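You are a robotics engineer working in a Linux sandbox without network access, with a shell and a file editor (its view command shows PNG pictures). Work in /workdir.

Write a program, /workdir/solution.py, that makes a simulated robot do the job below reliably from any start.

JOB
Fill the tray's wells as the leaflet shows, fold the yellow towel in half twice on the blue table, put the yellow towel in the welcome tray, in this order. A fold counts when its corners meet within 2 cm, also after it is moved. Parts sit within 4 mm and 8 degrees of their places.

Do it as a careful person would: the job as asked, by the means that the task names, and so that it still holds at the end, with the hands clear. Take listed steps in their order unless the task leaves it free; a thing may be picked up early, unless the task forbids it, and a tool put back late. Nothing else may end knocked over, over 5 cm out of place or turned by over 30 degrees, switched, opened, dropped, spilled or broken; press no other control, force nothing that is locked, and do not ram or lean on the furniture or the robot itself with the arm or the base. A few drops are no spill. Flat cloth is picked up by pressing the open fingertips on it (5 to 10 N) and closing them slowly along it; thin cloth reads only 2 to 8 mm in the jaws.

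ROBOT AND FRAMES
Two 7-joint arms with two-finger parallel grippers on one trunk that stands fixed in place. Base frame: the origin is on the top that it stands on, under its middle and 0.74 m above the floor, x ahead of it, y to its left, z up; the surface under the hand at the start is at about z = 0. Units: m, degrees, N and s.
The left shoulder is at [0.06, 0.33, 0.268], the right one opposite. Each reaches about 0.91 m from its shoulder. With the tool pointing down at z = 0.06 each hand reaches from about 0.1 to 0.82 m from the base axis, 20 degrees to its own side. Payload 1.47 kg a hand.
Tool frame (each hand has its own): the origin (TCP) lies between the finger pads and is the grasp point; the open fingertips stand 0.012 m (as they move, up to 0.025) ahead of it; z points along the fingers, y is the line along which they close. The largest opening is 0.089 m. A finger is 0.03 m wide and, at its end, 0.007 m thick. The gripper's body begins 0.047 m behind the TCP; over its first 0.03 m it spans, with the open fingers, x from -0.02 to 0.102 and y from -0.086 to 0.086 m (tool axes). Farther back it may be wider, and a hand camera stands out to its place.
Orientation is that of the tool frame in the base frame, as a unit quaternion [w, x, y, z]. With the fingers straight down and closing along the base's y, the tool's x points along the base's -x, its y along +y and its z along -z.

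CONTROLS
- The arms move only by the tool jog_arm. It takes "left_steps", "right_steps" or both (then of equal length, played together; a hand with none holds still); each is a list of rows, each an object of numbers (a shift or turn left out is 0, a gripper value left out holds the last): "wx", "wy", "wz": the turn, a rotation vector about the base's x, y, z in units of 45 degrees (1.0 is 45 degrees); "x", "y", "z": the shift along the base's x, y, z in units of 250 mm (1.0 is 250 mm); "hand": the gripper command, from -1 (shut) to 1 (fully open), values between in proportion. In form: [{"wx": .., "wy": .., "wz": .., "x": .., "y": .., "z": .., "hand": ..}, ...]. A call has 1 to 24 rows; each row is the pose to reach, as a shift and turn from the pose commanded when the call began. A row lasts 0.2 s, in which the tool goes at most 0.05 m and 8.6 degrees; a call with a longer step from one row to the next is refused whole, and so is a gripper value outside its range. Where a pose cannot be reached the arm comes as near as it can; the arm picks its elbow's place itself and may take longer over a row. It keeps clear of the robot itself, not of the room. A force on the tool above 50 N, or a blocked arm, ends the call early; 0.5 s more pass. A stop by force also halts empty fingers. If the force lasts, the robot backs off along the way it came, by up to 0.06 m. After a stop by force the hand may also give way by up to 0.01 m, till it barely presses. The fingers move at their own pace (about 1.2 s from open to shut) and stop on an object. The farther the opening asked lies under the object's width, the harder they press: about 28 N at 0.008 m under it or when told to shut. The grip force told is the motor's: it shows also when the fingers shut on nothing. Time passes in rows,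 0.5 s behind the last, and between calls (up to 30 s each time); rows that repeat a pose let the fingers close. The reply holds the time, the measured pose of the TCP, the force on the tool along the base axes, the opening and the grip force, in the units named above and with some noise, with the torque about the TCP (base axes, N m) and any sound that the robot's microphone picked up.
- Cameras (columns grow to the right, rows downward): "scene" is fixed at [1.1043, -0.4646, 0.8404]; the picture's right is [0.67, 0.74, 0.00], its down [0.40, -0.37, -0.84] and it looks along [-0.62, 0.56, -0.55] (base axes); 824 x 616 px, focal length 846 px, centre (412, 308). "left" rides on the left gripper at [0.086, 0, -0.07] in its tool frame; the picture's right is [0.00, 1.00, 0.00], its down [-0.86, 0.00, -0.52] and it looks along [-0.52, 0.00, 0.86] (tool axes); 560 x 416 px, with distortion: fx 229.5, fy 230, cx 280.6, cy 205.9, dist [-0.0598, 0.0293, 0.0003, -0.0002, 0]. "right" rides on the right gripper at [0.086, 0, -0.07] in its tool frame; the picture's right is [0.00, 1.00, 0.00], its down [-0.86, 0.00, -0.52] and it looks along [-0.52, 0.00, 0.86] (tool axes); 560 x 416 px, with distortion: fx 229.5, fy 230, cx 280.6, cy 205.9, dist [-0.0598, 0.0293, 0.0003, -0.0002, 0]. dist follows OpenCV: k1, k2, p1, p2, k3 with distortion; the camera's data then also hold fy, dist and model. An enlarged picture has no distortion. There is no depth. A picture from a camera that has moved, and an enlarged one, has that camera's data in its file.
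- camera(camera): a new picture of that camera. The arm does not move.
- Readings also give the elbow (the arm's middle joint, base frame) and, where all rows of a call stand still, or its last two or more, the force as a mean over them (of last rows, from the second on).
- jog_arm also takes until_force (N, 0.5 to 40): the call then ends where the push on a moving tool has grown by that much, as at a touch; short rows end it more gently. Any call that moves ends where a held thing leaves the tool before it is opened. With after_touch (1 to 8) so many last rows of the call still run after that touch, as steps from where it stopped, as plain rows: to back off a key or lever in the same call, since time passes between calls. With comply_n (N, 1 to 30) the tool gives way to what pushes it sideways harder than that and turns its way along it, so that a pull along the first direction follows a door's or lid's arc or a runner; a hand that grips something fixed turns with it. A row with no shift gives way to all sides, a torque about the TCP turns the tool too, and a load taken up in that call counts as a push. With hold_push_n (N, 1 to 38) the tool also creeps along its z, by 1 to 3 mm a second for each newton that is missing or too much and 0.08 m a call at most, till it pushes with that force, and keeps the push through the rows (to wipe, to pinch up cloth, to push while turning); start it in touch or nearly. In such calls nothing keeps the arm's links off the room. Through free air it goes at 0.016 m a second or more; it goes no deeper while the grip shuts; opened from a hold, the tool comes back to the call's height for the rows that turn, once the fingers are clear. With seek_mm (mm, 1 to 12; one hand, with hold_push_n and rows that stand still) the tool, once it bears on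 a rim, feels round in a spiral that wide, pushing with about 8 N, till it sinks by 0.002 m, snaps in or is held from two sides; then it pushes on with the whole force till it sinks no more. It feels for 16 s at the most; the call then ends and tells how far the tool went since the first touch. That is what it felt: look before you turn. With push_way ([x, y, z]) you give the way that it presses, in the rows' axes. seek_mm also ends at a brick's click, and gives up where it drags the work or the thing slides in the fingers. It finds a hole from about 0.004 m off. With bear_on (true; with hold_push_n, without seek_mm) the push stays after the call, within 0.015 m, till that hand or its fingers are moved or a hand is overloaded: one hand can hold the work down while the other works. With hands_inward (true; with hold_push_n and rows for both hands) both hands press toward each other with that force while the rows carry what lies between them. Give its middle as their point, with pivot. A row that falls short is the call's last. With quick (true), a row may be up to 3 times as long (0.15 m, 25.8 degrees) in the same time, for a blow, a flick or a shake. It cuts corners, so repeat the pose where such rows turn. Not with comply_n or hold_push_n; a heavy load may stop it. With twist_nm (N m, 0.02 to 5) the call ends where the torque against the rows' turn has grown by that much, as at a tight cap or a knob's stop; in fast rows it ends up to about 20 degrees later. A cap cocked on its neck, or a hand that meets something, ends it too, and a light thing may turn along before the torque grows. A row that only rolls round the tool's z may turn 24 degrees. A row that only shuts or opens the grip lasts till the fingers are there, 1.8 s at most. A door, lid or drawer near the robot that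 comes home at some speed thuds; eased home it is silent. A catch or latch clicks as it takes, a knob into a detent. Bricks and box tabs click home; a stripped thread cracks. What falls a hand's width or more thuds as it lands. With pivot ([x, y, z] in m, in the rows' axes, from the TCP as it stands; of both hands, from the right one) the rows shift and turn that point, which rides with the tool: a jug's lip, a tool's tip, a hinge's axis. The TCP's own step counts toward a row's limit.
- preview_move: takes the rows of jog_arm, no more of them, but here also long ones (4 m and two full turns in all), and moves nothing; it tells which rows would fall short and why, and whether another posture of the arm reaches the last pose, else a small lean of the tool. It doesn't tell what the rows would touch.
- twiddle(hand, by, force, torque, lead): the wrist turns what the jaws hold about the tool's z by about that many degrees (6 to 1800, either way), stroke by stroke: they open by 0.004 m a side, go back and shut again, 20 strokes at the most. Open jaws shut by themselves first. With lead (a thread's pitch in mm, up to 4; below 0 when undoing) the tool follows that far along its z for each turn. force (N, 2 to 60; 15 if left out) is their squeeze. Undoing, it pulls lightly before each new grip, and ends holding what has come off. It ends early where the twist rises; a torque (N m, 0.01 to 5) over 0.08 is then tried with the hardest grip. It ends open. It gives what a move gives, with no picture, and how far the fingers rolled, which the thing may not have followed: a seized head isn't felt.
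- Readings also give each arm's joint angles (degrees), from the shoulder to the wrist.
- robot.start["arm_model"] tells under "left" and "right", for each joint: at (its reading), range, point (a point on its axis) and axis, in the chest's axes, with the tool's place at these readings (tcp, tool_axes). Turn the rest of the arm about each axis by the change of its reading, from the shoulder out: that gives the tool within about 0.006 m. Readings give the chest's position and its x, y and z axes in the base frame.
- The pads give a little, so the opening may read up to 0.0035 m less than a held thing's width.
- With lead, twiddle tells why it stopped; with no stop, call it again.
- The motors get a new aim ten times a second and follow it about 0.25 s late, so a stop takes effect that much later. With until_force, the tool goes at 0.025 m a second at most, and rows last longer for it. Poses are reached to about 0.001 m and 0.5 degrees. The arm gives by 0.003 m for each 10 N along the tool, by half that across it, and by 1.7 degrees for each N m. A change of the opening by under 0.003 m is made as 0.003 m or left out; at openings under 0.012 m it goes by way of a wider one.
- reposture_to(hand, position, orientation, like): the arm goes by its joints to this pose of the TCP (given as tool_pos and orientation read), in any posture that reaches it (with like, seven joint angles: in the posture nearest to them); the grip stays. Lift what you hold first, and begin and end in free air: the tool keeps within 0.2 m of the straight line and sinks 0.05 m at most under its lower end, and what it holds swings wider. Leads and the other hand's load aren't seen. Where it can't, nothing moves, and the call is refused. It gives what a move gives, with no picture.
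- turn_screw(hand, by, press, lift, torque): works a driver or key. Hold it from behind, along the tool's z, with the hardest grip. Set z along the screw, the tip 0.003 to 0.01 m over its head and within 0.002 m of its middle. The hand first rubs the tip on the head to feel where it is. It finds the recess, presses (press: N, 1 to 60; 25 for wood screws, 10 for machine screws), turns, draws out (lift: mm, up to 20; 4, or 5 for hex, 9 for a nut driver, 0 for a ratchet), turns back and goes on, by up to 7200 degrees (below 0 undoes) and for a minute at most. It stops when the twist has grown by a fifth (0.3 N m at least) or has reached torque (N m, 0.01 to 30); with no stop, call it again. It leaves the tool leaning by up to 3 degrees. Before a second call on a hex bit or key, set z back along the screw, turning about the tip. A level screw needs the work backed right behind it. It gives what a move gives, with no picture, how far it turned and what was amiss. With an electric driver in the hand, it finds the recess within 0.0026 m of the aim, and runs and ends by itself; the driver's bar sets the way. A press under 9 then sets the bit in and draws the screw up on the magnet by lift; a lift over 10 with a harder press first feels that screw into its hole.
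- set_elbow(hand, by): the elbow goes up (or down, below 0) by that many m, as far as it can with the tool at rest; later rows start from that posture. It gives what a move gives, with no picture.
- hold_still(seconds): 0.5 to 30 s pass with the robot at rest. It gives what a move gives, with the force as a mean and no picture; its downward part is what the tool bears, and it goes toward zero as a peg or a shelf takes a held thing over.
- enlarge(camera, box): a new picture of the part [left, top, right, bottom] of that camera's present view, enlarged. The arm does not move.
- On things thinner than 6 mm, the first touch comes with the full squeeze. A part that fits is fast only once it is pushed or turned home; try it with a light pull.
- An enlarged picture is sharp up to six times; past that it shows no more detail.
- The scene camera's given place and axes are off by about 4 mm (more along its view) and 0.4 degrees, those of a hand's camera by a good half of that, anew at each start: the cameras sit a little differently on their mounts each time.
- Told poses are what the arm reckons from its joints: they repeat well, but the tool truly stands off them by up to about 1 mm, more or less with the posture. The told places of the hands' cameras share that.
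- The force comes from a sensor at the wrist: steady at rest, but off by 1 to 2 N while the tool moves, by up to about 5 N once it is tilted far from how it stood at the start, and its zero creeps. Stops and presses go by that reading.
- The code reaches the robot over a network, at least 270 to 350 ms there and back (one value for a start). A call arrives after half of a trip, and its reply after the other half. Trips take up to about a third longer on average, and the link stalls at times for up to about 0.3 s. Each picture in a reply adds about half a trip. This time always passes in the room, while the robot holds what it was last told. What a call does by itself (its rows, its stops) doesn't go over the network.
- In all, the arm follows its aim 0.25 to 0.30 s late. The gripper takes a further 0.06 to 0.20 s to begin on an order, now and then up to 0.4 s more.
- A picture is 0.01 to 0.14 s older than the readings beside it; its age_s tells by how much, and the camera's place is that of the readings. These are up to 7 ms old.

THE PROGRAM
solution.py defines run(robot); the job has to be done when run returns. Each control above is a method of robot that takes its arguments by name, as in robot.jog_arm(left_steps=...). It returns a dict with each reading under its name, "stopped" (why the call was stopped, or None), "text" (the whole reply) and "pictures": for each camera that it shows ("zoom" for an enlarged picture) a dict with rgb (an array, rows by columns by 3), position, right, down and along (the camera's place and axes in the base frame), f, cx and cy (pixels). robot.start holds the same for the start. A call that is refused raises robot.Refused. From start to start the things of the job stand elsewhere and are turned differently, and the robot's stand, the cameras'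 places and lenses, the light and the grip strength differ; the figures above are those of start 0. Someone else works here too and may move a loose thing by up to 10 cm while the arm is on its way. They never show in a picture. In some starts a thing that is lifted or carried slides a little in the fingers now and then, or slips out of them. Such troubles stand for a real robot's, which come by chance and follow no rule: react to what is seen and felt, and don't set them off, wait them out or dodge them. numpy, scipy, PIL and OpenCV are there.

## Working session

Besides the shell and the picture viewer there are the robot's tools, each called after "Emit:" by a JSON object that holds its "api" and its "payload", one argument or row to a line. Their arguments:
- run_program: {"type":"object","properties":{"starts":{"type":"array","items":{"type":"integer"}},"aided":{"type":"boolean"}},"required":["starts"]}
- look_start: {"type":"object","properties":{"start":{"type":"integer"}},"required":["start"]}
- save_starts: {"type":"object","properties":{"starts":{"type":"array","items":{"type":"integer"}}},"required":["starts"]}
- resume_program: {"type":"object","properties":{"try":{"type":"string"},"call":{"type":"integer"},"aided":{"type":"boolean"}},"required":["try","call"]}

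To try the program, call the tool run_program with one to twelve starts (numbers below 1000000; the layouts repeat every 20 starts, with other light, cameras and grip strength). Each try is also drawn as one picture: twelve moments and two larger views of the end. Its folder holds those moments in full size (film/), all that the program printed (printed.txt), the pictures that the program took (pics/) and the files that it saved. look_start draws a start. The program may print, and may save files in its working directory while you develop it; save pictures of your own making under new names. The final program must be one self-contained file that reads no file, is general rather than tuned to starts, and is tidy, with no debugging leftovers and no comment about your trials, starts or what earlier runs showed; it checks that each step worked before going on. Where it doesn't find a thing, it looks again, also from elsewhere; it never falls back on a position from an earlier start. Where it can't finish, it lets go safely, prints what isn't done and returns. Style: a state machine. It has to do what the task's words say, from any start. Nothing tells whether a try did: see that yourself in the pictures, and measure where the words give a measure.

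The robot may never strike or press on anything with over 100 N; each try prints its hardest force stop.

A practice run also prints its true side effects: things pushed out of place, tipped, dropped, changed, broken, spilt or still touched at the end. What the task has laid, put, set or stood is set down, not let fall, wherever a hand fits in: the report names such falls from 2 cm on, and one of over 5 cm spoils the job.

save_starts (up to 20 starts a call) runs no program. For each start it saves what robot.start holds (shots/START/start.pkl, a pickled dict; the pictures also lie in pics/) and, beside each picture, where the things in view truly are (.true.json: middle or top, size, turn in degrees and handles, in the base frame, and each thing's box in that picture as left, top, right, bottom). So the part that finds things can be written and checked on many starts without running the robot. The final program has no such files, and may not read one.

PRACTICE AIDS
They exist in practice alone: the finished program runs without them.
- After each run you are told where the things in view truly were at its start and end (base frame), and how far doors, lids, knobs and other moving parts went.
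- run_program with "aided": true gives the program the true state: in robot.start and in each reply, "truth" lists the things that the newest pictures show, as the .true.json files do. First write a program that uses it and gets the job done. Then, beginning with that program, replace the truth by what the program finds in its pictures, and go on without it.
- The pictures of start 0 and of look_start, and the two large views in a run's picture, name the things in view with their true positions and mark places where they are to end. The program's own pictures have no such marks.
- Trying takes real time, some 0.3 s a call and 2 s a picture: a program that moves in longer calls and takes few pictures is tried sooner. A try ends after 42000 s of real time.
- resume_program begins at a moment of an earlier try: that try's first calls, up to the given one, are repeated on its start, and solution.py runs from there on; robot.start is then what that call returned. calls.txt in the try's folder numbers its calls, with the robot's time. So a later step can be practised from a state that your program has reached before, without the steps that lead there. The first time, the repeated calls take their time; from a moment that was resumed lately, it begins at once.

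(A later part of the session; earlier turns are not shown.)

Emit:
{"api": "run_program", "payload": {
  "starts": [55,56,57,58,59,60,61,62,63,64,68,72],
  "aided": false
}}

```text
start 55: the program ran to its end; ended at 477 s after 261 calls; force stops 0; side effects: none; picture: runs/064_start55/film.png
truly, at the start (base frame, m): oak welcome tray middle [0.271, 0.617, 0.017], turned -125.0 degrees; blue tooth tumbler middle [0.369, -0.002, 0.043], turned 28.0 degrees; little shampoo bottle middle [0.119, 0.052, 0.039], turned -55.0 degrees; little gel bottle middle [0.172, -0.123, 0.043], turned 168.0 degrees; little lotion bottle middle [0.38, -0.089, 0.046], turned -132.0 degrees; wrapped rose soap middle [0.308, -0.125, 0.031], turned 90.0 degrees; yellow towel middle [0.27, 0.221, 0.022], its own corners [[0.19, 0.161, 0.009], [0.289, 0.306, 0.003], [0.283, 0.238, 0.066], [0.344, 0.077, 0.003]], 25% lying open; blue table top [0.17, 0.3, 0.0], turned 90.0 degrees; welcome tray top [0.25, 0.586, 0.006], turned -125.0 degrees
truly, at the end (base frame, m): oak welcome tray middle [0.271, 0.617, 0.017], turned -125.0 degrees; blue tooth tumbler middle [0.426, 0.637, 0.049], turned -142.0 degrees; little shampoo bottle middle [0.371, 0.675, 0.045], turned -171.0 degrees; little gel bottle middle [0.327, 0.705, 0.049], turned 27.0 degrees; little lotion bottle middle [0.285, 0.735, 0.052], turned 64.0 degrees; wrapped rose soap middle [0.241, 0.765, 0.037], turned -125.0 degrees; yellow towel middle [0.244, 0.581, 0.018], its own corners [[0.311, 0.459, 0.02], [0.306, 0.459, 0.015], [0.304, 0.463, 0.009], [0.307, 0.462, 0.026]], 26% lying open; blue table top [0.17, 0.3, 0.0], turned 90.0 degrees; welcome tray top [0.25, 0.586, 0.006], turned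 -125.0 degrees; welcome tray leaflet middle [-0.064, 0.67, 0.133], turned 90.0 degrees
After the first fold the corners lie about 0.6 cm apart.
After the first fold the corners lie about 1.0 cm apart.
After the second fold the corners lie about 0.9 cm apart.
After the way into the tray the corners lie about 0.4 cm apart.
The wells are filled, and the towel lies folded in the tray.

start 56: the program ran to its end; ended at 1111 s after 587 calls; force stops 0; side effects: none; picture: runs/064_start56/film.png
truly, at the start (base frame, m): oak welcome tray middle [0.244, 0.663, 0.017], turned -13.0 degrees; blue tooth tumbler middle [0.191, -0.031, 0.043], turned 49.0 degrees; little shampoo bottle middle [0.366, -0.19, 0.039], turned -7.0 degrees; little gel bottle middle [0.293, -0.228, 0.043], turned 1.0 degrees; little lotion bottle middle [0.428, 0.33, 0.046], turned 33.0 degrees; wrapped rose soap middle [0.201, -0.158, 0.031], turned 164.0 degrees; yellow towel middle [0.276, 0.247, 0.022], its own corners [[0.206, 0.172, 0.009], [0.276, 0.337, 0.003], [0.279, 0.273, 0.064], [0.379, 0.121, 0.003]], 26% lying open; welcome tray top [0.281, 0.655, 0.006], turned -13.0 degrees
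truly, at the end (base frame, m): oak welcome tray middle [0.244, 0.663, 0.017], turned -13.0 degrees; blue tooth tumbler middle [0.167, 0.799, 0.049], turned 6.0 degrees; little shampoo bottle middle [0.153, 0.733, 0.045], turned -9.0 degrees; little gel bottle middle [0.142, 0.682, 0.049], turned -26.0 degrees; little lotion bottle middle [0.13, 0.631, 0.052], turned -79.0 degrees; wrapped rose soap middle [0.12, 0.579, 0.037], turned -13.0 degrees; yellow towel middle [0.284, 0.655, 0.018], its own corners [[0.375, 0.754, 0.034], [0.371, 0.757, 0.009], [0.378, 0.755, 0.016], [0.375, 0.762, 0.019]], 26% lying open; blue table top [0.17, 0.3, 0.0], turned 90.0 degrees; welcome tray top [0.281, 0.655, 0.006], turned -13.0 degrees; welcome tray leaflet middle [-0.057, 0.677, 0.133], turned 90.0 degrees
DRAW_OUT: the right arm has no safe way there
SPREAD: the left arm has no safe way there
After the first fold the corners lie about 0.0 cm apart.
After the first fold the corners lie about 0.8 cm apart.
After the second fold the corners lie about 1.4 cm apart.
After the way into the tray the corners lie about 1.1 cm apart.
The wells are filled, and the towel lies folded in the tray.

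start 57: the program ran to its end; ended at 781 s after 413 calls; force stops 0; side effects: none; picture: runs/064_start57/film.png
truly, at the start (base frame, m): oak welcome tray middle [0.237, 0.612, 0.017], turned 14.0 degrees; blue tooth tumbler middle [0.198, 0.092, 0.043], turned -134.0 degrees; little shampoo bottle middle [0.081, -0.111, 0.039], turned 133.0 degrees; little gel bottle middle [0.116, 0.081, 0.043], turned -37.0 degrees; little lotion bottle middle [0.111, -0.165, 0.046], turned 15.0 degrees; wrapped rose soap middle [0.452, -0.171, 0.031], turned -16.0 degrees; yellow towel middle [0.298, 0.215, 0.022], its own corners [[0.217, 0.152, 0.008], [0.317, 0.3, 0.003], [0.284, 0.246, 0.063], [0.374, 0.067, 0.003]], 25% lying open; welcome tray top [0.273, 0.622, 0.006], turned 14.0 degrees
truly, at the end (base frame, m): oak welcome tray middle [0.237, 0.612, 0.017], turned 14.0 degrees; blue tooth tumbler middle [0.107, 0.698, 0.049], turned -164.0 degrees; little shampoo bottle middle [0.124, 0.634, 0.045], turned -97.0 degrees; little gel bottle middle [0.137, 0.582, 0.049], turned -41.0 degrees; little lotion bottle middle [0.15, 0.534, 0.052], turned -20.0 degrees; wrapped rose soap middle [0.163, 0.479, 0.037], turned 15.0 degrees; yellow towel middle [0.274, 0.625, 0.018], its own corners [[0.312, 0.754, 0.031], [0.311, 0.754, 0.009], [0.311, 0.76, 0.015], [0.313, 0.759, 0.021]], 26% lying open; blue table top [0.17, 0.3, 0.0], turned 90.0 degrees; welcome tray top [0.273, 0.622, 0.006], turned 14.0 degrees; welcome tray leaflet middle [-0.064, 0.67, 0.133], turned 90.0 degrees
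After the first fold the corners lie about 0.5 cm apart.
After the first fold the corners lie about 1.1 cm apart.
After the second fold the corners lie about 1.0 cm apart.
After the second fold the corners lie about 0.6 cm apart.
After the way into the tray the corners lie about 0.8 cm apart.
The wells are filled, and the towel lies folded in the tray.

start 58: the program ran to its end; ended at 913 s after 469 calls; force stops 0; side effects: none; picture: runs/064_start58/film.png
truly, at the start (base frame, m): oak welcome tray middle [0.266, 0.59, 0.017], turned -77.0 degrees; blue tooth tumbler middle [0.226, 0.0, 0.043], turned 136.0 degrees; little shampoo bottle middle [0.402, -0.003, 0.039], turned 85.0 degrees; little gel bottle middle [0.339, -0.134, 0.043], turned -49.0 degrees; little lotion bottle middle [0.212, 0.119, 0.046], turned 17.0 degrees; wrapped rose soap middle [0.097, -0.037, 0.031], turned -98.0 degrees; yellow towel middle [0.27, 0.196, 0.025], its own corners [[0.199, 0.173, 0.004], [0.293, 0.278, 0.003], [0.248, 0.229, 0.074], [0.352, 0.054, 0.003]], 22% lying open; blue table top [0.17, 0.3, 0.0], turned 90.0 degrees; welcome tray top [0.275, 0.553, 0.006], turned -77.0 degrees
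truly, at the end (base frame, m): oak welcome tray middle [0.266, 0.591, 0.017], turned -77.0 degrees; blue tooth tumbler middle [0.356, 0.719, 0.049], turned 38.0 degrees; little shampoo bottle middle [0.29, 0.703, 0.045], turned -36.0 degrees; little gel bottle middle [0.239, 0.691, 0.049], turned -157.0 degrees; little lotion bottle middle [0.188, 0.679, 0.052], turned -104.0 degrees; wrapped rose soap middle [0.136, 0.667, 0.037], turned 104.0 degrees; yellow towel middle [0.275, 0.554, 0.018], its own corners [[0.409, 0.522, 0.021], [0.412, 0.523, 0.015], [0.409, 0.526, 0.009], [0.404, 0.522, 0.027]], 26% lying open; blue table top [0.17, 0.3, 0.0], turned 90.0 degrees; welcome tray top [0.275, 0.554, 0.006], turned -77.0 degrees; welcome tray leaflet middle [-0.047, 0.679, 0.133], turned 88.0 degrees
TAKE: stopped in row 8 (left hand): the held thing left the tool
TAKE: stopped in row 8 (left hand): the held thing left the tool
TAKE: stopped in row 9 (right hand): the held thing left the tool
TAKE: stopped in row 9 (left hand): the held thing left the tool
After the first fold the corners lie about 0.3 cm apart.
After the first fold the corners lie about 1.0 cm apart.
After the second fold the corners lie about 0.6 cm apart.
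After the way into the tray the corners lie about 0.6 cm apart.
The wells are filled, and the towel lies folded in the tray.

start 59: the program ran to its end; ended at 541 s after 292 calls; force stops 0; side effects: none; picture: runs/064_start59/film.png
truly, at the start (base frame, m): oak welcome tray middle [0.265, 0.619, 0.017], turned -119.0 degrees; blue tooth tumbler middle [0.43, -0.15, 0.043], turned -102.0 degrees; little shampoo bottle middle [0.25, -0.104, 0.039], turned 91.0 degrees; little gel bottle middle [0.433, 0.112, 0.043], turned -59.0 degrees; little lotion bottle middle [0.206, 0.055, 0.046], turned -45.0 degrees; wrapped rose soap middle [0.411, 0.006, 0.031], turned -58.0 degrees; yellow towel middle [0.269, 0.237, 0.022], its own corners [[0.184, 0.179, 0.009], [0.289, 0.323, 0.003], [0.279, 0.257, 0.067], [0.341, 0.091, 0.003]], 26% lying open; blue table top [0.17, 0.3, 0.0], turned 90.0 degrees; welcome tray top [0.246, 0.586, 0.006], turned -119.0 degrees
truly, at the end (base frame, m): oak welcome tray middle [0.265, 0.619, 0.017], turned -119.0 degrees; blue tooth tumbler middle [0.416, 0.652, 0.049], turned 100.0 degrees; little shampoo bottle middle [0.358, 0.685, 0.045], turned -51.0 degrees; little gel bottle middle [0.312, 0.712, 0.049], turned 123.0 degrees; little lotion bottle middle [0.268, 0.736, 0.052], turned 168.0 degrees; wrapped rose soap middle [0.22, 0.764, 0.037], turned 61.0 degrees; yellow towel middle [0.238, 0.587, 0.018], its own corners [[0.319, 0.473, 0.023], [0.317, 0.472, 0.016], [0.315, 0.475, 0.01], [0.315, 0.476, 0.028]], 26% lying open; blue table top [0.17, 0.3, 0.0], turned 90.0 degrees; welcome tray top [0.246, 0.586, 0.006], turned -119.0 degrees; welcome tray leaflet middle [-0.064, 0.673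, 0.133], turned 90.0 degrees
After the first fold the corners lie about 0.2 cm apart.
After the first fold the corners lie about 1.4 cm apart.
After the second fold the corners lie about 0.9 cm apart.
After the way into the tray the corners lie about 0.4 cm apart.
The wells are filled, and the towel lies folded in the tray.

start 60: the program ran to its end; ended at 872 s after 461 calls; force stops 0; side effects: none; picture: runs/064_start60/film.png
truly, at the start (base frame, m): oak welcome tray middle [0.231, 0.631, 0.017], turned -168.0 degrees; blue tooth tumbler middle [0.416, -0.024, 0.043], turned -115.0 degrees; little shampoo bottle middle [0.173, -0.052, 0.039], turned -3.0 degrees; little gel bottle middle [0.103, 0.21, 0.043], turned -34.0 degrees; little lotion bottle middle [0.395, 0.061, 0.046], turned -12.0 degrees; wrapped rose soap middle [0.079, -0.085, 0.031], turned 41.0 degrees; yellow towel middle [0.315, 0.212, 0.023], its own corners [[0.236, 0.146, 0.009], [0.335, 0.295, 0.003], [0.315, 0.238, 0.07], [0.381, 0.068, 0.003]], 25% lying open; welcome tray top [0.194, 0.623, 0.006], turned -168.0 degrees
truly, at the end (base frame, m): oak welcome tray middle [0.231, 0.631, 0.017], turned -168.0 degrees; blue tooth tumbler middle [0.357, 0.54, 0.049], turned 31.0 degrees; little shampoo bottle middle [0.343, 0.606, 0.045], turned 166.0 degrees; little gel bottle middle [0.332, 0.657, 0.049], turned 123.0 degrees; little lotion bottle middle [0.322, 0.707, 0.052], turned 132.0 degrees; wrapped rose soap middle [0.31, 0.76, 0.037], turned -167.0 degrees; yellow towel middle [0.196, 0.623, 0.018], its own corners [[0.238, 0.747, 0.033], [0.235, 0.753, 0.009], [0.241, 0.756, 0.015], [0.238, 0.753, 0.02]], 26% lying open; blue table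 top [0.17, 0.3, 0.0], turned 90.0 degrees; welcome tray top [0.194, 0.623, 0.006], turned -168.0 degrees; welcome tray leaflet middle [-0.064, 0.67, 0.133], turned 90.0 degrees
After the first fold the corners lie about 0.0 cm apart.
After the first fold the corners lie about 1.0 cm apart.
After the second fold the corners lie about 1.5 cm apart.
After the way into the tray the corners lie about 1.1 cm apart.
The wells are filled, and the towel lies folded in the tray.

start 61: the program ran to its end; ended at 597 s after 325 calls; force stops 0; side effects: none; picture: runs/064_start61/film.png
truly, at the start (base frame, m): oak welcome tray middle [0.244, 0.678, 0.017], turned 78.0 degrees; blue tooth tumbler middle [0.172, 0.04, 0.043], turned -26.0 degrees; little shampoo bottle middle [0.265, 0.028, 0.039], turned 55.0 degrees; little gel bottle middle [0.367, -0.09, 0.043], turned -115.0 degrees; little lotion bottle middle [0.479, 0.158, 0.046], turned -24.0 degrees; wrapped rose soap middle [0.322, 0.038, 0.031], turned 79.0 degrees; yellow towel middle [0.284, 0.238, 0.022], its own corners [[0.196, 0.189, 0.009], [0.313, 0.321, 0.003], [0.296, 0.258, 0.064], [0.343, 0.087, 0.003]], 25% lying open; welcome tray top [0.251, 0.715, 0.006], turned 78.0 degrees
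truly, at the end (base frame, m): oak welcome tray middle [0.245, 0.677, 0.017], turned 78.0 degrees; blue tooth tumbler middle [0.11, 0.6, 0.049], turned 38.0 degrees; little shampoo bottle middle [0.176, 0.585, 0.045], turned -165.0 degrees; little gel bottle middle [0.227, 0.574, 0.049], turned -90.0 degrees; little lotion bottle middle [0.278, 0.564, 0.052], turned -17.0 degrees; wrapped rose soap middle [0.33, 0.552, 0.037], turned 78.0 degrees; yellow towel middle [0.256, 0.718, 0.018], its own corners [[0.148, 0.808, 0.02], [0.148, 0.805, 0.014], [0.148, 0.797, 0.009], [0.155, 0.809, 0.028]], 26% lying open; blue table top [0.17, 0.3, 0.0], turned 90.0 degrees; welcome tray top [0.253, 0.714, 0.006], turned 78.0 degrees; welcome tray leaflet middle [-0.064, 0.686, 0.133], turned 90.0 degrees
SEAT: stopped in row 8 (left hand): the held thing left the tool
After the first fold the corners lie about 0.3 cm apart.
After the first fold the corners lie about 1.3 cm apart.
After the second fold the corners lie about 0.5 cm apart.
After the way into the tray the corners lie about 0.5 cm apart.
The wells are filled, and the towel lies folded in the tray.

start 62: the program ran to its end; ended at 761 s after 406 calls; force stops 0; side effects: none; picture: runs/064_start62/film.png
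truly, at the start (base frame, m): oak welcome tray middle [0.279, 0.588, 0.017], turned 89.0 degrees; blue tooth tumbler middle [0.282, -0.175, 0.043], turned 56.0 degrees; little shampoo bottle middle [0.462, -0.267, 0.039], turned 36.0 degrees; little gel bottle middle [0.44, 0.154, 0.043], turned 27.0 degrees; little lotion bottle middle [0.186, -0.314, 0.046], turned 37.0 degrees; wrapped rose soap middle [0.377, -0.16, 0.031], turned 74.0 degrees; yellow towel middle [0.32, 0.12, 0.022], its own corners [[0.247, 0.049, 0.009], [0.325, 0.209, 0.003], [0.337, 0.138, 0.063], [0.415, -0.011, 0.003]], 26% lying open; blue table top [0.17, 0.2, 0.0], turned 90.0 degrees; welcome tray top [0.279, 0.626, 0.006], turned 89.0 degrees; welcome tray leaflet middle [-0.015, 0.64, 0.133], turned 90.0 degrees
truly, at the end (base frame, m): oak welcome tray middle [0.279, 0.586, 0.017], turned 89.0 degrees; blue tooth tumbler middle [0.16, 0.483, 0.049], turned 173.0 degrees; little shampoo bottle middle [0.228, 0.483, 0.045], turned -69.0 degrees; little gel bottle middle [0.281, 0.482, 0.049], turned 48.0 degrees; little lotion bottle middle [0.332, 0.481, 0.052], turned 62.0 degrees; wrapped rose soap middle [0.386, 0.48, 0.037], turned 89.0 degrees; yellow towel middle [0.287, 0.622, 0.018], its own corners [[0.401, 0.557, 0.032], [0.405, 0.558, 0.01], [0.409, 0.556, 0.016], [0.406, 0.553, 0.021]], 27% lying open; blue table top [0.17, 0.2, 0.0], turned 90.0 degrees; welcome tray top [0.279, 0.624, 0.006], turned 89.0 degrees; welcome tray leaflet middle [-0.015, 0.64, 0.133], turned 90.0 degrees
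TAKE: the jaws did not close on the soap
After the first fold the corners lie about 0.0 cm apart.
After the first fold the corners lie about 0.8 cm apart.
After the second fold the corners lie about 1.0 cm apart.
After the way into the tray the corners lie about 0.7 cm apart.
The wells are filled, and the towel lies folded in the tray.

start 63: the program ran to its end; ended at 392 s after 245 calls; force stops 0; side effects: tray gel on the floor; picture: runs/064_start63/film.png
truly, at the start (base frame, m): oak welcome tray middle [0.277, 0.709, 0.017], turned 125.0 degrees; blue tooth tumbler middle [0.201, 0.076, 0.043], turned -2.0 degrees; little shampoo bottle middle [0.461, 0.032, 0.039], turned 49.0 degrees; little gel bottle middle [0.186, -0.256, 0.043], turned 174.0 degrees; little lotion bottle middle [0.176, -0.148, 0.046], turned -123.0 degrees; wrapped rose soap middle [0.432, -0.106, 0.031], turned 125.0 degrees; yellow towel middle [0.329, 0.279, 0.022], its own corners [[0.257, 0.205, 0.01], [0.336, 0.366, 0.003], [0.34, 0.299, 0.065], [0.426, 0.148, 0.003]], 25% lying open; blue table top [0.17, 0.3, 0.0], turned 90.0 degrees; welcome tray top [0.255, 0.74, 0.006], turned 125.0 degrees
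truly, at the end (base frame, m): oak welcome tray middle [0.277, 0.709, 0.017], turned 125.0 degrees; blue tooth tumbler middle [0.243, 0.557, 0.049], turned 102.0 degrees; little shampoo bottle middle [0.297, 0.595, 0.045], turned 118.0 degrees; little gel bottle middle [0.347, -0.661, -0.726], turned -15.0 degrees; little lotion bottle middle [0.176, -0.148, 0.046], turned -123.0 degrees; wrapped rose soap middle [0.467, -0.082, 0.01], turned 125.0 degrees; yellow towel middle [0.329, 0.279, 0.022], its own corners [[0.257, 0.205, 0.01], [0.336, 0.366, 0.003], [0.34, 0.299, 0.065], [0.426, 0.148, 0.003]], 25% lying open; blue table top [0.17, 0.3, 0.0], turned 90.0 degrees; welcome tray top [0.255, 0.74, 0.006], turned 125.0 degrees; welcome tray leaflet middle [-0.063, 0.637, 0.133], turned 89.0 degrees
SEAT: stopped in row 8 (left hand): the held thing left the tool
Stopped, since the gel was not found. Not done: the gel is not in its well; the lotion is not in its well; the soap is not in its well; the towel is not folded twice; the towel is not in the tray.

start 64: the program ran to its end; ended at 1355 s after 699 calls; force stops 0; side effects: none; picture: runs/064_start64/film.png
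truly, at the start (base frame, m): oak welcome tray middle [0.273, 0.624, 0.017], turned -23.0 degrees; blue tooth tumbler middle [0.354, -0.118, 0.043], turned 166.0 degrees; little shampoo bottle middle [0.469, 0.168, 0.039], turned 167.0 degrees; little gel bottle middle [0.334, -0.006, 0.043], turned -125.0 degrees; little lotion bottle middle [0.443, -0.15, 0.046], turned 38.0 degrees; wrapped rose soap middle [0.193, 0.016, 0.031], turned -22.0 degrees; yellow towel middle [0.277, 0.201, 0.022], its own corners [[0.193, 0.143, 0.009], [0.295, 0.287, 0.003], [0.298, 0.216, 0.062], [0.348, 0.056, 0.003]], 25% lying open; blue table top [0.17, 0.3, 0.0], turned 90.0 degrees; welcome tray top [0.308, 0.609, 0.006], turned -23.0 degrees
truly, at the end (base frame, m): oak welcome tray middle [0.273, 0.624, 0.017], turned -23.0 degrees; blue tooth tumbler middle [0.224, 0.771, 0.049], turned 105.0 degrees; little shampoo bottle middle [0.198, 0.71, 0.045], turned 75.0 degrees; little gel bottle middle [0.176, 0.662, 0.049], turned 172.0 degrees; little lotion bottle middle [0.156, 0.614, 0.052], turned -25.0 degrees; wrapped rose soap middle [0.134, 0.564, 0.037], turned -23.0 degrees; yellow towel middle [0.315, 0.6, 0.018], its own corners [[0.421, 0.68, 0.031], [0.418, 0.684, 0.01], [0.423, 0.687, 0.016], [0.424, 0.687, 0.022]], 26% lying open; blue table top [0.17, 0.3, 0.0], turned 90.0 degrees; welcome tray top [0.308, 0.608, 0.006], turned -23.0 degrees; welcome tray leaflet middle [-0.05, 0.68, 0.133], turned 91.0 degrees
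After the first fold the corners lie about 0.6 cm apart.
After the first fold the corners lie about 1.9 cm apart.
After the first fold the corners lie about 0.4 cm apart.
After the first fold the corners lie about 1.0 cm apart.
After the second fold the corners lie about 0.7 cm apart.
After the way into the tray the corners lie about 0.9 cm apart.
The wells are filled, and the towel lies folded in the tray.

start 68: the program ran to its end; ended at 637 s after 333 calls; force stops 0; side effects: none; picture: runs/064_start68/film.png
truly, at the start (base frame, m): oak welcome tray middle [0.257, 0.594, 0.017], turned 16.0 degrees; blue tooth tumbler middle [0.359, -0.006, 0.043], turned -116.0 degrees; little shampoo bottle middle [0.235, -0.139, 0.039], turned -123.0 degrees; little gel bottle middle [0.471, 0.075, 0.043], turned -102.0 degrees; little lotion bottle middle [0.066, 0.123, 0.046], turned 23.0 degrees; wrapped rose soap middle [0.377, -0.098, 0.031], turned -101.0 degrees; yellow towel middle [0.29, 0.237, 0.023], its own corners [[0.208, 0.178, 0.009], [0.306, 0.323, 0.003], [0.298, 0.262, 0.066], [0.364, 0.094, 0.003]], 26% lying open; blue table top [0.17, 0.3, 0.0], turned 90.0 degrees; welcome tray top [0.294, 0.604, 0.006], turned 16.0 degrees
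truly, at the end (base frame, m): oak welcome tray middle [0.294, 0.602, 0.017], turned 17.0 degrees; blue tooth tumbler middle [0.159, 0.68, 0.049], turned -141.0 degrees; little shampoo bottle middle [0.18, 0.617, 0.045], turned -133.0 degrees; little gel bottle middle [0.196, 0.567, 0.049], turned -142.0 degrees; little lotion bottle middle [0.21, 0.518, 0.052], turned -124.0 degrees; wrapped rose soap middle [0.228, 0.466, 0.037], turned 17.0 degrees; yellow towel middle [0.332, 0.608, 0.018], its own corners [[0.367, 0.734, 0.033], [0.359, 0.742, 0.009], [0.364, 0.744, 0.015], [0.365, 0.742, 0.021]], 26% lying open; blue table top [0.17, 0.3, 0.0], turned 90.0 degrees; welcome tray top [0.33, 0.613, 0.006], turned 17.0 degrees; welcome tray leaflet middle [-0.047, 0.688, 0.133], turned 90.0 degrees
After the first fold the corners lie about 0.0 cm apart.
After the first fold the corners lie about 0.8 cm apart.
After the second fold the corners lie about 1.3 cm apart.
After the way into the tray the corners lie about 1.3 cm apart.
The wells are filled, and the towel lies folded in the tray.

start 72: the program ran to its end; ended at 1008 s after 509 calls; force stops 0; side effects: none; picture: runs/064_start72/film.png
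truly, at the start (base frame, m): oak welcome tray middle [0.236, 0.597, 0.017], turned -11.0 degrees; blue tooth tumbler middle [0.268, -0.116, 0.043], turned -103.0 degrees; little shampoo bottle middle [0.454, -0.154, 0.039], turned 117.0 degrees; little gel bottle middle [0.208, 0.112, 0.043], turned -108.0 degrees; little lotion bottle middle [0.226, -0.023, 0.046], turned 153.0 degrees; wrapped rose soap middle [0.3, -0.238, 0.031], turned -141.0 degrees; yellow towel middle [0.293, 0.185, 0.022], its own corners [[0.187, 0.163, 0.009], [0.324, 0.272, 0.003], [0.275, 0.224, 0.064], [0.39, 0.053, 0.007]], 25% lying open; welcome tray top [0.273, 0.59, 0.006], turned -11.0 degrees
truly, at the end (base frame, m): oak welcome tray middle [0.236, 0.604, 0.017], turned -12.0 degrees; blue tooth tumbler middle [0.158, 0.739, 0.049], turned -154.0 degrees; little shampoo bottle middle [0.145, 0.673, 0.045], turned 75.0 degrees; little gel bottle middle [0.133, 0.621, 0.049], turned 105.0 degrees; little lotion bottle middle [0.123, 0.57, 0.052], turned 126.0 degrees; wrapped rose soap middle [0.112, 0.517, 0.037], turned -12.0 degrees; yellow towel middle [0.279, 0.596, 0.018], its own corners [[0.376, 0.698, 0.019], [0.367, 0.702, 0.015], [0.363, 0.699, 0.009], [0.371, 0.694, 0.025]], 27% lying open; blue table top [0.17, 0.3, 0.0], turned 90.0 degrees; welcome tray top [0.274, 0.596, 0.006], turned -12.0 degrees; welcome tray leaflet middle [-0.064, 0.638, 0.133], turned 90.0 degrees
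SEAT: stopped (left hand): the held thing left the tool
SET_DOWN: stopped in row 13 (left hand): the held thing left the tool
TAKE: stopped in row 7 (left hand): the held thing left the tool
After the first fold the corners lie about 0.5 cm apart.
After the first fold the corners lie about 1.3 cm apart.
After the second fold the corners lie about 0.7 cm apart.
After the way into the tray the corners lie about 1.2 cm apart.
The wells are filled, and the towel lies folded in the tray.
```

```bash
cd /workdir/runs/064_start63; ls; cat printed.txt; grep -n "^#" log.txt | tr '\n' ' '; echo; grep -n -B14 -A10 "held thing left" log.txt | cut -c1-220
```

```text
calls.txt
film
film.png
log.txt
pics
printed.txt
solution.py
SEAT: stopped in row 8 (left hand): the held thing left the tool
Stopped, since the gel was not found. Not done: the gel is not in its well; the lotion is not in its well; the soap is not in its well; the towel is not folded twice; the towel is not in the tray.
1:# SURVEY 0 12:# CHOOSE 10 13:# TAKE 10 22:# SEAT 18 35:# CHOOSE 30 36:# TAKE 30 44:# SEAT 37 55:# CHOOSE 47 56:# TAKE 47 65:# SEAT 55 68:# RECOVER 57 71:# CHOOSE 59 72:# SEARCH 59 117:# CHOOSE 103 118:# SEARCH 103 154:# CHOOSE 138 155:# TAKE 138 159:# CHOOSE 141 160:# SEARCH 141 211:# CHOOSE 191 212:# SEARCH 191 
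53-46 t=84/92 jog_arm {'left_steps': 4}  |l [0.298, 0.596, 0.14] o=0.0432 F=[0.2, 0.3, 0.1]
54-47 t=0/92 camera {'camera': 'left'} 
55-# CHOOSE 47
56-# TAKE 47
57-48 t=0/94 preview_move {'left_steps': 24} 
58-49 t=92/98 jog_arm {'left_steps': 24}  |l [0.2248, -0.2385, 0.1402] o=0.0504 F=[-0.1, 0.3, 0.2]
59-50 t=93/99 jog_arm {'left_steps': 1}  |l [0.187, -0.2566, 0.14] o=0.0504 F=[0.2, 0.3, 0.0]
60-51 t=0/100 camera {'camera': 'left'} 
61-52 t=96/101 jog_arm {'left_steps': 1}  |l [0.1863, -0.2564, 0.1259] o=0.0504 F=[0.1, -0.1, 0.1]
62-53 t=100/104 jog_arm {'left_steps': 2, 'until_force': 6}  |l [0.1879, -0.2562, 0.0558] o=0.0504 F=[0.0, 0.1, 0.3]
63-54 t=102/106 jog_arm {'left_steps': 1}  |l [0.1879, -0.2562, 0.0559] o=0.0281 F=[0.0, 0.1, 0.4]
64-55 t=104/108 jog_arm {'left_steps': 8}  |l [0.1864, -0.2563, 0.1707] o=0.0281 F=[-0.3, 0.0, -0.7]
65-# SEAT 55
66-56 t=0/108 preview_move {'left_steps': 24} 
67:57 t=107/111 jog_arm {'left_steps': 24}  |l [0.411, -0.0667, 0.172] o=0.0213 F=[0.1, 0.1, 0.3] heard: thud stopped in row 8 (left hand): the held thing left the tool; the commanded pose is now the measured one
68-# RECOVER 57
69-58 t=108/112 hold_still {'seconds': 0.5} 
70-59 t=110/113 jog_arm {'left_steps': 1}  |l [0.411, -0.0668, 0.1719] o=0.0499 F=[0.1, 0.1, 0.1] heard: thud
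71-# CHOOSE 59
72-# SEARCH 59
73-60 t=0/113 preview_move {'left_steps': 16} 
74-61 t=115/116 jog_arm {'left_steps': 15}  |l [0.43, 0.5796, 0.3201] o=0.0499 F=[0.4, -0.1, 0.4]
75-62 t=0/117 preview_move {'right_steps': 15} 
76-63 t=120/119 jog_arm {'right_steps': 14}  |r [0.4095, -0.0677, 0.2806] o=0.0889 F=[0.0, 0.1, 0.4]
77-64 t=0/120 camera {'camera': 'right'} 
```

```bash
cd /workdir/dev; sed -n 1,330p p6_parts.py
```

```text
from p5_outline import *
#<
# ----------------------------------------------------------------------------
# What is known of the table
# ----------------------------------------------------------------------------

class State(enum.Enum):
    SURVEY = "survey"
    CHOOSE = "choose_part"
    SEARCH = "search_part"
    SHIFT_TRAY = "shift_tray"
    TAKE = "take_part"
    SEAT = "seat_part"
    SET_DOWN = "set_part_down"
    CHECK_WELLS = "check_wells"
    VIEW_TOWEL = "view_towel"
    SPREAD = "spread_towel"
    DRAW_OUT = "draw_towel_out"
    LIFT_OUT = "lift_towel_out"
    FIRST_FOLD = "make_first_fold"
    CHECK_STRIP = "check_strip"
    SECOND_FOLD = "make_second_fold"
    CHECK_PACKET = "check_packet"
    SLIDE = "slide_packet"
    STOW = "stow_packet"
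    CHECK_STOWED = "check_stowed"
    RECOVER = "recover"
    DONE = "done"


class GiveUp(Exception):
    """The job cannot be finished."""


def lookout(y, x=0.43, z=0.32, yaw=0.0, pitch=-15.0):
    return Pose(np.array([x, y, z]), downward(yaw, pitch))


def levelled(pose):
    return standing(at(pose.p, 0.0), heading(pose.R[:, 0]))


def aligned(part, pose, old):
    """The pose, turned about the part's own axis to the look-alike that is nearest to an old pose."""
    turns = pose.R @ turn(np.outer(np.arange(0.0, 360.0, 1.0 if part.is_round else part.step), UP))
    return Pose(pose.p, turns[np.einsum("kij,ij->k", turns, old.R).argmax()])


class Scene:
    """The hands' cameras, and where they last showed the tray, the parts and the heaped towel."""

    def __init__(self, body, start):
        self.body = body
        self.mounts, self.table_colours = {}, {}
        for hand in HANDS:
            view = View(start["pictures"][hand])
            tool = Pose(np.array(start[hand + "_tool_pos"]), orientation_of(start[hand + "_orientation"]))
            shift, support = find_mount(view, tool, start[hand + "_opening"])
            self.mounts[hand] = np.concatenate([shift * (support > 0.6), np.zeros(3)])
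            self.table_colours[hand] = view.table_colour
        self.tray = None
        self.places = {}         # the poses of the loose parts
        self.seated = []         # the parts in their wells
        self.heap = np.zeros((0, 4))
        self.stowed = False      # whether the towel was seen to lie folded in the tray

    def look(self, hand):
        picture = self.body.call("camera", camera=hand)["pictures"][hand]
        return View(picture, self.mounts[hand], self.table_colours[hand])

    def enlarged(self, hand, view, point):
        """A new, enlarged picture of what this view shows round a point."""
        half = np.array([96, 72])
        middle = np.clip(view.project(point), half, view.size - half).round().astype(int)
        picture = self.body.call("enlarge", camera=hand, box=[*(middle - half).tolist(), *(middle + half).tolist()])["pictures"]["zoom"]
        return View(picture, self.mounts[hand], view.table_colour)

    def park(self, hand):
        if not self.body.is_parked(hand):
            self.body.travel({hand: [PARKED[hand]]})

    def look_from(self, hand, pose):
        """A picture from this pose, with the other arm out of the way; None if the arm cannot get there."""
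        try:
            self.park(OTHER[hand])
            self.body.travel({hand: [pose]})
        except OutOfReach:
            return None
        return self.look(hand)

    def empty(self):
        return [part for part in PARTS if part not in self.seated]

    def in_wells(self):
        return [(part, seat(part, self.tray)) for part in self.seated]

    def pillars(self, but, heap=True):
        """Upright cylinders that cover the other parts and the towel and, for a fallen part, the tray."""
        things = [part.pillars(pose) for part, pose in [*self.places.items(), *self.in_wells()] if part is not but]
        if but in self.places and not is_upright(self.places[but]):
            things.append(tray_pillars(self.tray))
        clear = np.full(len(self.heap), heap)
        for pose in self.places.values():
            clear &= np.linalg.norm(self.heap[:, :2] - pose.p[:2], axis=1) > 0.04
        return np.vstack([[[*SHOULDER["left"], 0.05, 0.3]], self.heap[clear], *things])

    def find_near(self, part, views, pose, reach):
        """The part's pose within this reach of where it was, or None."""
        spots = spots_around(placed(pose, part.middle), (2 * reach,) * 2, 0.004 if reach < 0.03 else 0.008)
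        found, merit = find_part(part, views, spots, fallen=not is_upright(pose))
        return aligned(part, found, pose) if merit > (STILL_THERE if reach < 0.03 else SURE) else None

    def find_again(self, part, views):
        pose = self.places[part]
        return self.find_near(part, views, pose, 0.012) or self.find_near(part, views, pose, 0.125)

    def neighbours_moved(self, view, spot, but):
        """Looks anew at the loose parts round a spot. True if one of them is not where it was."""
        moved = False
        for part, pose in list(self.places.items()):
            if part is not but and apart(pose, spot) < 0.19 and is_upright(pose):
                found = self.find_again(part, [view])
                if found and apart(found, pose) > 0.012 and part_merit(part, [view], found) > 1.4 * SURE:
                    self.places[part], moved = found, True
        return moved

    def see_tray(self, view, held=()):
        """Finds the tray in this picture. True if it is there."""
        in_the_way = [*held, *self.in_wells()]
        tray = find_tray(view, self.empty(), in_the_way, self.tray)
        if tray is None and self.tray is not None and self.empty():
            tray = find_tray(view, self.empty(), in_the_way, self.tray, anywhere=True)
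        if tray is not None:
            self.tray = levelled(tray)
        return tray is not None

    def seek_tray(self, held=lambda: ()):
        """Looks for the tray from several places. True if it is found."""
        for pose in (PARKED["left"], lookout(0.45, 0.4), lookout(0.72, 0.38, yaw=30.0), lookout(0.6, 0.3, pitch=0.0),
                     lookout(0.58, 0.5, 0.42)):
            view = self.look_from("left", pose)
            if view and self.see_tray(view, held()):
                return True
        return False

    def views_of_wells(self):
        """Pictures from over the row of wells, taken one by one as they are asked for."""
        row = placed(self.tray, [WELL_ROW, 0.0, 0.0])
        square = heading(self.tray.R[:, 0])
        yaws = sorted((square, square + 180.0), key=lambda yaw: abs(wrap(yaw - azimuth("left", row))))
        for yaw in [yaws[0], yaws[0] + 50.0, yaws[1], yaws[0] - 50.0]:
            view = self.look_from("left", lookout(row[1], row[0], 0.23, yaw, 0.0))
            if view:
                yield view

    def inspect_wells(self, parts):
        """What each of these parts' wells shows, from up to three sides."""
        shown, views = dict.fromkeys(parts), []
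        for view in itertools.islice(self.views_of_wells(), 3):
            views.append(view)
            for part in parts:
                if shown[part] != "part":
                    shown[part] = well_shows(part, view, self.tray) or shown[part]
            if all(what == "part" for what in shown.values()):
                break
        return {part: "nothing" if what is None and views and is_astray(part, views, self.tray) else what
                for part, what in shown.items()}


# ----------------------------------------------------------------------------
# States: filling the wells
# ----------------------------------------------------------------------------

PART_SPOTS = spots_around((0.24, 0.0), (0.54, 0.92), 0.008)
TABLE_SPOTS = spots_around((0.18, 0.25), (0.66, 1.44), 0.008)
SEARCH_PLACES = [("left", lookout(0.1)), ("right", lookout(-0.15)), ("left", lookout(0.36)), ("left", PARKED["left"]),
                 ("left", lookout(0.72, 0.38, yaw=30.0)), ("right", lookout(-0.36)),
                 ("left", lookout(0.08, 0.28, yaw=-30.0, pitch=-25.0)), ("right", lookout(-0.08, 0.28, yaw=30.0, pitch=-25.0))]


class PartStates:
    """The states that put the parts into their wells."""

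    def __init__(self, body, scene):
        self.body, self.scene = body, scene
        self.carry = None        # the planned carry
        self.holding = False
        self.least_hang = 0.0    # how far the held part's foot was under the TCP when it was taken
        self.wanted = None       # the part to search for
        self.lost_at = {}        # where each part was last seen or held
        self.second_views = {}   # an earlier picture of each fallen part
        self.failed = []         # (hand, tool pose) of holds that did not work
        self.tray_shifted = False
        self.tries = Counter()

    def survey(self):
        body, scene = self.body, self.scene
        body.travel({"left": [PARKED["left"]], "right": [lookout(-0.12)]}, FULL_OPENING)
        over_tray, views = scene.look("left"), [scene.look("right")]
        body.travel({"left": [lookout(0.22)], "right": [PARKED["right"]]})
        views.append(scene.look("left"))
        scene.heap = Outline(views).pillars()
        for part in scene.empty():
            pose, merit = find_part(part, views, PART_SPOTS)
            if merit > SURE:
                scene.places[part] = pose
        if not (scene.see_tray(over_tray) or scene.seek_tray()):
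            raise GiveUp("the tray was not found")
        return State.CHOOSE

    def shunned(self, hand, tool):
        return any(hand == other and np.linalg.norm(tool.p - pose.p) < 0.02 and np.linalg.norm(turn_between(tool.R, pose.R)) < 25
                   for other, pose in self.failed)

    def well_in_reach(self, part, spare):
        return well_in_reach(self.body, part, self.scene.tray, self.scene.pillars(part, False), self.shunned, spare)

    def plan(self, part, aside=False, most_spare=AMPLE):
        scene = self.scene
        for heap, spare in ((True, most_spare), (True, 0.0), (False, 0.0)):
            carry = plan_carry(self.body, part, scene.places[part], scene.tray, scene.pillars(part, heap), self.shunned, spare, aside)
            if carry:
                return carry
        return None

    def choose_part(self):
        """Plans the next carry: the leaflet's next part, or a neighbour that is in its way."""
        scene = self.scene
        if not scene.empty():
            return State.CHECK_WELLS
        part = scene.empty()[0]
        self.tries[part] += 1
        if self.tries[part] > 40:
            raise GiveUp(f"the {part.name} could not be put into its well")
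        unseen = [other for other in scene.empty() if other not in scene.places and not self.tries[other, "missed"]]
        if part not in scene.places or unseen:
            self.wanted = unseen[0] if unseen else part
            return State.SEARCH
        spare = AMPLE
        if is_upright(scene.places[part]) and not self.well_in_reach(part, spare):
            if self.tries["push"] < 3 and not self.tray_shifted:
                return State.SHIFT_TRAY
            spare = 0.0
            if not self.well_in_reach(part, spare):
                self.failed = []
        self.carry = self.plan(part, most_spare=spare)
        for other in sorted(scene.places, key=lambda other: apart(scene.places[other], scene.places[part]))[1:3]:
            if self.carry is None and apart(scene.places[other], scene.places[part]) < 0.14:
                self.carry = self.plan(other, aside=True)
        if self.carry is None:
            self.failed = self.failed[len(self.failed) // 2 + 1:]
            return self.lose(part)
        return State.TAKE

    def lose(self, part):
        """Forgets where the part is."""
        if part in self.scene.places:
            self.lost_at[part] = self.scene.places.pop(part)
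        self.second_views.pop(part, None)
        return State.CHOOSE

    def search_part(self):
        """Looks for a part, standing or fallen, from more and more places."""
        part, scene = self.wanted, self.scene
        near = self.lost_at.get(part, lookout(0.0))
        if apart(near, seat(part, scene.tray)) < 0.06 and scene.inspect_wells([part])[part] == "part":
            scene.seated.append(part)
            return State.CHOOSE
        places = sorted(SEARCH_PLACES, key=lambda place: apart(place[1], near))
        if part in self.lost_at:
            hand = "left" if near.p[1] > 0.0 else "right"
            places.insert(0, (hand, Pose(at(near.p, 0.28), downward(azimuth(hand, near.p), -5.0))))
        doubtful = []
        for hand, pose in places:
            view = scene.look_from(hand, pose)
            if view is None:
                continue
            found, merit = find_part(part, [view], TABLE_SPOTS[np.linalg.norm(TABLE_SPOTS - at(pose.p, 0.0), axis=1) < 0.5], True)
            if merit > 1.4 * SURE and self.confirm(part, found, view):
                return State.CHOOSE
            if 0.5 * SURE < merit <= 1.4 * SURE:
                doubtful.append((merit, found, view))
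        for _, found, view in sorted(doubtful, key=lambda entry: -entry[0])[:3]:
            if self.confirm(part, found, view):
                return State.CHOOSE
        self.tries[part, "missed"] += 1
        if self.tries[part, "missed"] > 2 and part is scene.empty()[0]:
            raise GiveUp(f"the {part.name} was not found")
        return State.CHOOSE

    def confirm(self, part, pose, first_view):
        """Takes a closer look at what may be the part. True if it is."""
        scene, middle = self.scene, placed(pose, part.middle)
        hand = "left" if middle[1] > 0.0 else "right"
        outward = azimuth(hand, middle)
        for yaw, ahead in ((outward + 40.0, 0.04), (outward - 40.0, 0.04), (outward, 0.13)):
            view = scene.look_from(hand, Pose(at(middle[:2] + ahead * direction(yaw), 0.2), downward(yaw, -10.0)))
            if view:
                found, merit = find_part(part, [first_view, view], spots_around(middle, (0.1, 0.1), 0.006), True)
                if merit > SURE:
                    scene.places[part], self.second_views[part] = found, view
                return merit > SURE
        return False

    def shift_tray(self):
        """Pushes the tray a little away from the arm's base, where the hand cannot come down over the next well."""
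        body, scene = self.body, self.scene
        self.tries["push"] += 1
        self.carry = None
        if not scene.seek_tray():
            raise GiveUp("the tray was not found again")
        before = scene.tray
        for stations in tray_pushes(scene.empty()[0], before):
            path = stations[:1] + polyline(stations)
            if min(hand_room(tool, 0.08, scene.pillars(None, False)) for tool in path) > 0.004 and body.can_do("left", path):
                body.travel({"left": path}, 0.08)
                if body.move({"left": stations[1]}, until_force=4):
                    raise Setback("the fingers met something over the tray")
                body.move({"left": stations[2]}, until_force=15)
                body.jog({"left": stations[3:]}, step=0.025)
                self.tray_shifted = not scene.seek_tray() or apart(scene.tray, before) > 0.01
                break
        return State.CHOOSE

    def come_over_part(self, tool):
        """Goes over the part, if possible in a posture that lasts for the whole carry."""
        carry = self.carry
        if carry.direct:
            try:
                return self.body.travel({carry.hand: carry_path(carry.hand, tool, compose(carry.goal, carry.hold))},
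```

```bash
cd /workdir/dev; sed -n 330,560p p6_parts.py
```

```text
                return self.body.travel({carry.hand: carry_path(carry.hand, tool, compose(carry.goal, carry.hold))},
                                        open_for(carry.width))
            except OutOfReach:
                pass
        return self.body.travel({carry.hand: pick_path(tool)}, open_for(carry.width))

    def take_part(self):
        body, scene = self.body, self.scene
        part, hand, hold, width = self.carry[:4]
        planned = scene.places[part]
        scene.park(OTHER[hand])
        self.failed.append((hand, compose(planned, hold)))
        self.come_over_part(compose(planned, hold))
        view = scene.look(hand)
        pose = scene.find_again(part, [view] if is_upright(planned) else [view, self.second_views.get(part, view)])
        if pose is None:
            return self.lose(part)
        scene.places[part] = pose
        tool = compose(pose, hold)
        crowded = scene.neighbours_moved(view, pose, part) and hand_room(tool, open_for(width), scene.pillars(part)) < 0.002
        if crowded or apart(pose, planned) > 0.015 or np.linalg.norm(turn_between(pose.R, planned.R)) > 20:
            self.failed.pop()
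            return State.CHOOSE

        tool = raised(tool, max(0.0, 0.002 - tip_height(tool)))
        body.move({hand: raised(tool, CLEAR_HEIGHT - 0.015 - tip_height(tool))})
        if body.move({hand: tool}, until_force=6) and body.pose(hand).p[2] > tool.p[2] + 0.005:
            raise Setback(f"the fingers met something over the {part.name}")
        body.grip([hand], width - 0.006)
        if not -0.0047 < body.opening(hand) - width < 0.004:
            raise Setback(f"the jaws did not close on the {part.name}")
        self.holding = True
        self.failed.pop()
        self.carry = self.carry._replace(hold=compose(inverse(pose), body.pose(hand)))
        self.least_hang = self.carry.hold.p[2]
        self.lose(part)
        body.jog({hand: line(tool, raised(tool, 0.03), 0.0075) + line(raised(tool, 0.03), over(tool, 0.0), 0.025)})
        self.check_grip()
        return State.SEAT if self.carry.into_well else State.SET_DOWN

    def still_holds(self):
        return self.holding and -0.0052 < self.body.opening(self.carry.hand) - self.carry.width < 0.007

    def check_grip(self):
        if not self.still_holds():
            raise Setback(f"the {self.carry.part.name} is no longer in the jaws")

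    def held_pose(self):
        return compose(self.body.pose(self.carry.hand), inverse(self.carry.hold))

    def see_hold(self, felt=False):
        """A new picture from the carrying hand; it tells how the part now sits in the jaws."""
        part, hand = self.carry[:2]
        self.check_grip()
        view, tool = self.scene.look(hand), self.body.pose(hand)
        pose = part_in_hand(part, view, tool, self.carry.hold, felt)
        if pose is not None:
            self.carry = self.carry._replace(hold=compose(inverse(pose), tool))
        return view

    def highest_foot(self):
        """How high the held part's foot can be at most, since it can only have slid down."""
        return self.body.pose(self.carry.hand).p[2] - self.least_hang

    def lower_part(self, goal, above):
        """Lowers the held part from this height over a pose till it touches."""
        hand, tool = self.carry.hand, compose(goal, self.carry.hold)
        try:
            self.body.move({hand: raised(tool, above)}, step=0.02)
            self.body.move({hand: raised(tool, -0.012)}, until_force=3)
        except OutOfReach:
            self.failed.append((hand, tool))
            raise
        self.check_grip()

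    def let_go(self, spare):
        body, hand = self.body, self.carry.hand
        body.grip([hand], min(self.carry.width + spare, FULL_OPENING))
        self.holding = False
        tool = body.pose(hand)
        body.move({hand: over(tool, tip_height(tool))}, step=0.025)

    def other_well_goal(self):
        """A pose in the well for the part as it is held now, or None."""
        part, hand, hold, width = self.carry[:4]
        goals = well_goals(part, self.scene.tray, hold, width, self.scene.pillars(part))
        return next((goal for goal in goals if not self.shunned(hand, compose(goal, hold))
                     and self.body.can_do(hand, set_path(compose(goal, hold)))), None)

    def come_over_well(self):
        """Takes the held part over its well, wherever the tray now is. False if that cannot be done."""
        body, scene = self.body, self.scene
        part, hand = self.carry[:2]
        planned_for, goal = scene.tray, self.carry.goal
        for _ in range(5):
            if goal is None or apart(scene.tray, planned_for) > 0.015:
                planned_for, goal = scene.tray, self.other_well_goal()
                if goal is None:
                    return False
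            try:
                body.travel({hand: set_path(compose(goal, self.carry.hold))})
            except OutOfReach:
                self.failed.append((hand, compose(goal, self.carry.hold)))
                goal = None
                continue
            view = self.see_hold()
            if not (scene.see_tray(view, [(part, self.held_pose())]) or scene.seek_tray(lambda: [(part, self.held_pose())])):
                return False
            if apart(scene.tray, planned_for) <= 0.015 and apart(self.held_pose(), goal) < 0.04:
                self.carry = self.carry._replace(goal=compose(scene.tray, compose(inverse(planned_for), goal)))
                return True
        return False

    def aim_at_well(self, spin, felt):
        """Where the held part has to go, from one picture of both it and its well; None if the well is not seen there."""
        scene, part = self.scene, self.carry.part
        view = self.see_hold(felt)
        in_the_way = [(part, self.held_pose()), *scene.in_wells()]
        tray, support = tray_by_wells(view, scene.tray, scene.empty()[:2], in_the_way, 0.003)
        if support < 0.45:
            return None
        scene.tray = levelled(tray)
        return compose(tray, spin)

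    def seat_part(self):
        body, scene = self.body, self.scene
        part, hand = self.carry[:2]
        depth = WELL_TOP - TRAY_FLOOR
        if not self.come_over_well():
            return State.SET_DOWN
        goal, spin = self.carry.goal, compose(inverse(scene.tray), self.carry.goal)
        if hand_room(compose(goal, self.carry.hold), self.carry.width + 0.012, scene.pillars(part)) < -0.002:
            return State.SET_DOWN
        body.move({hand: raised(compose(goal, self.carry.hold), depth + 0.015)}, step=0.025)
        on_rim = False
        for attempt in range(4):
            aim = self.aim_at_well(spin, felt=on_rim)
            if aim is None and self.tries[part, "well"] < 2:
                self.tries[part, "well"] += 1
                body.move({hand: over(body.pose(hand), self.held_pose().p[2])})
                return State.SEAT
            goal = aim or goal
            self.lower_part(goal, depth + 0.012)
            foot = self.held_pose().p[2]
            on_rim = -0.005 < self.highest_foot() - WELL_TOP < 0.02
            if on_rim:
                felt = raised(self.held_pose(), WELL_TOP - foot)
                self.carry = self.carry._replace(hold=compose(inverse(felt), body.pose(hand)))
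                if attempt > 0:
                    body.call("jog_arm", **{hand + "_steps": [{"z": 0.0}] * 3}, hold_push_n=8, seek_mm=4, push_way=[0, 0, -1])
            elif TRAY_FLOOR + 0.004 < foot < WELL_TOP:
                body.move({hand: body.shifted(hand, (TRAY_FLOOR - foot - 0.004) * UP)}, until_force=7)
            foot = self.held_pose().p[2]
            if self.highest_foot() < WELL_TOP - 0.006 and foot < TRAY_FLOOR + 0.012:
                self.check_grip()
                self.let_go(0.012)
                scene.seated.append(part)
                if well_shows(part, scene.look(hand), scene.tray) != "part":
                    self.verify([part])
                return State.CHOOSE
            body.move({hand: body.shifted(hand, (WELL_TOP + 0.015 - foot) * UP)}, step=0.02)
        body.move({hand: over(body.pose(hand), self.held_pose().p[2])})
        return State.SET_DOWN

    def verify(self, parts):
        """Parts that were felt to sink into their wells are searched for again if a well shows empty."""
        for part, shown in self.scene.inspect_wells(parts).items():
            if shown == "nothing":
                self.scene.seated.remove(part)
                self.lost_at[part] = seat(part, self.scene.tray)

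    def set_part_down(self):
        """Sets the held part down on a free place of the table."""
        body, scene = self.body, self.scene
        part, hand = self.carry[:2]
        goal = None if self.carry.into_well else self.carry.goal
        for _ in range(3):
            if goal is None:
                goals = table_goals(part, self.carry.hold, hand, scene.pillars(part))
                goal = next((goal for goal in goals if body.can_do(hand, set_path(compose(goal, self.carry.hold)))), None)
                if goal is None:
                    raise Setback(f"there is no place to set down the {part.name}")
            body.travel({hand: set_path(compose(goal, self.carry.hold))})
            moved = scene.neighbours_moved(self.see_hold(), goal, part)
            if not moved or pillar_gaps(goal.p, scene.pillars(part)) > 0.06:
                break
            goal = None
        else:
            raise Setback(f"the place for the {part.name} is not free")
        self.lower_part(goal, 0.025)
        if self.held_pose().p[2] > goal.p[2] + 0.02:
            raise Setback(f"the {part.name} met something over the table")
        scene.places[part] = levelled(self.held_pose()) if is_upright(goal) else goal
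        self.let_go(SPARE_OPENING)
        return State.CHOOSE

    def check_wells(self):
        """Looks at all wells, before the towel is folded and once more when it is in the tray."""
        scene = self.scene
        if not (scene.stowed or scene.seek_tray()):
            raise GiveUp("the tray was not found again")
        self.verify(PARTS)
        if scene.empty():
            scene.stowed = False
            return State.CHOOSE
        return State.DONE if scene.stowed else State.VIEW_TOWEL

    def recover(self):
        """After a setback: a part that is still held is stood on the table; else the hand lets go and rises."""
        body = self.body
        body.call("hold_still", seconds=0.5)
        if self.still_holds():
            part, hand = self.carry[:2]
            self.tries[part, "stuck"] += 1
            if self.tries[part, "stuck"] <= 3:
                body.move({hand: over(body.pose(hand), min(self.held_pose().p[2], CLEAR_HEIGHT))})
                self.carry = self.carry._replace(into_well=True)
                return State.SET_DOWN
            body.move({hand: body.shifted(hand, -self.held_pose().p[2] * UP)}, until_force=3)
        low = [hand for hand in HANDS if tip_height(body.pose(hand)) < CLEAR_HEIGHT - 0.02]
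        if self.holding or self.carry and self.carry.hand in low:
            if self.holding:
                self.lost_at[self.carry.part] = self.held_pose()
            body.grip([self.carry.hand], open_for(self.carry.width))
            self.holding = False
            self.lose(self.carry.part)
        for hand in low:
            body.move({hand: over(body.pose(hand), tip_height(body.pose(hand)))})
        return State.CHOOSE if self.scene.tray else State.SURVEY
```

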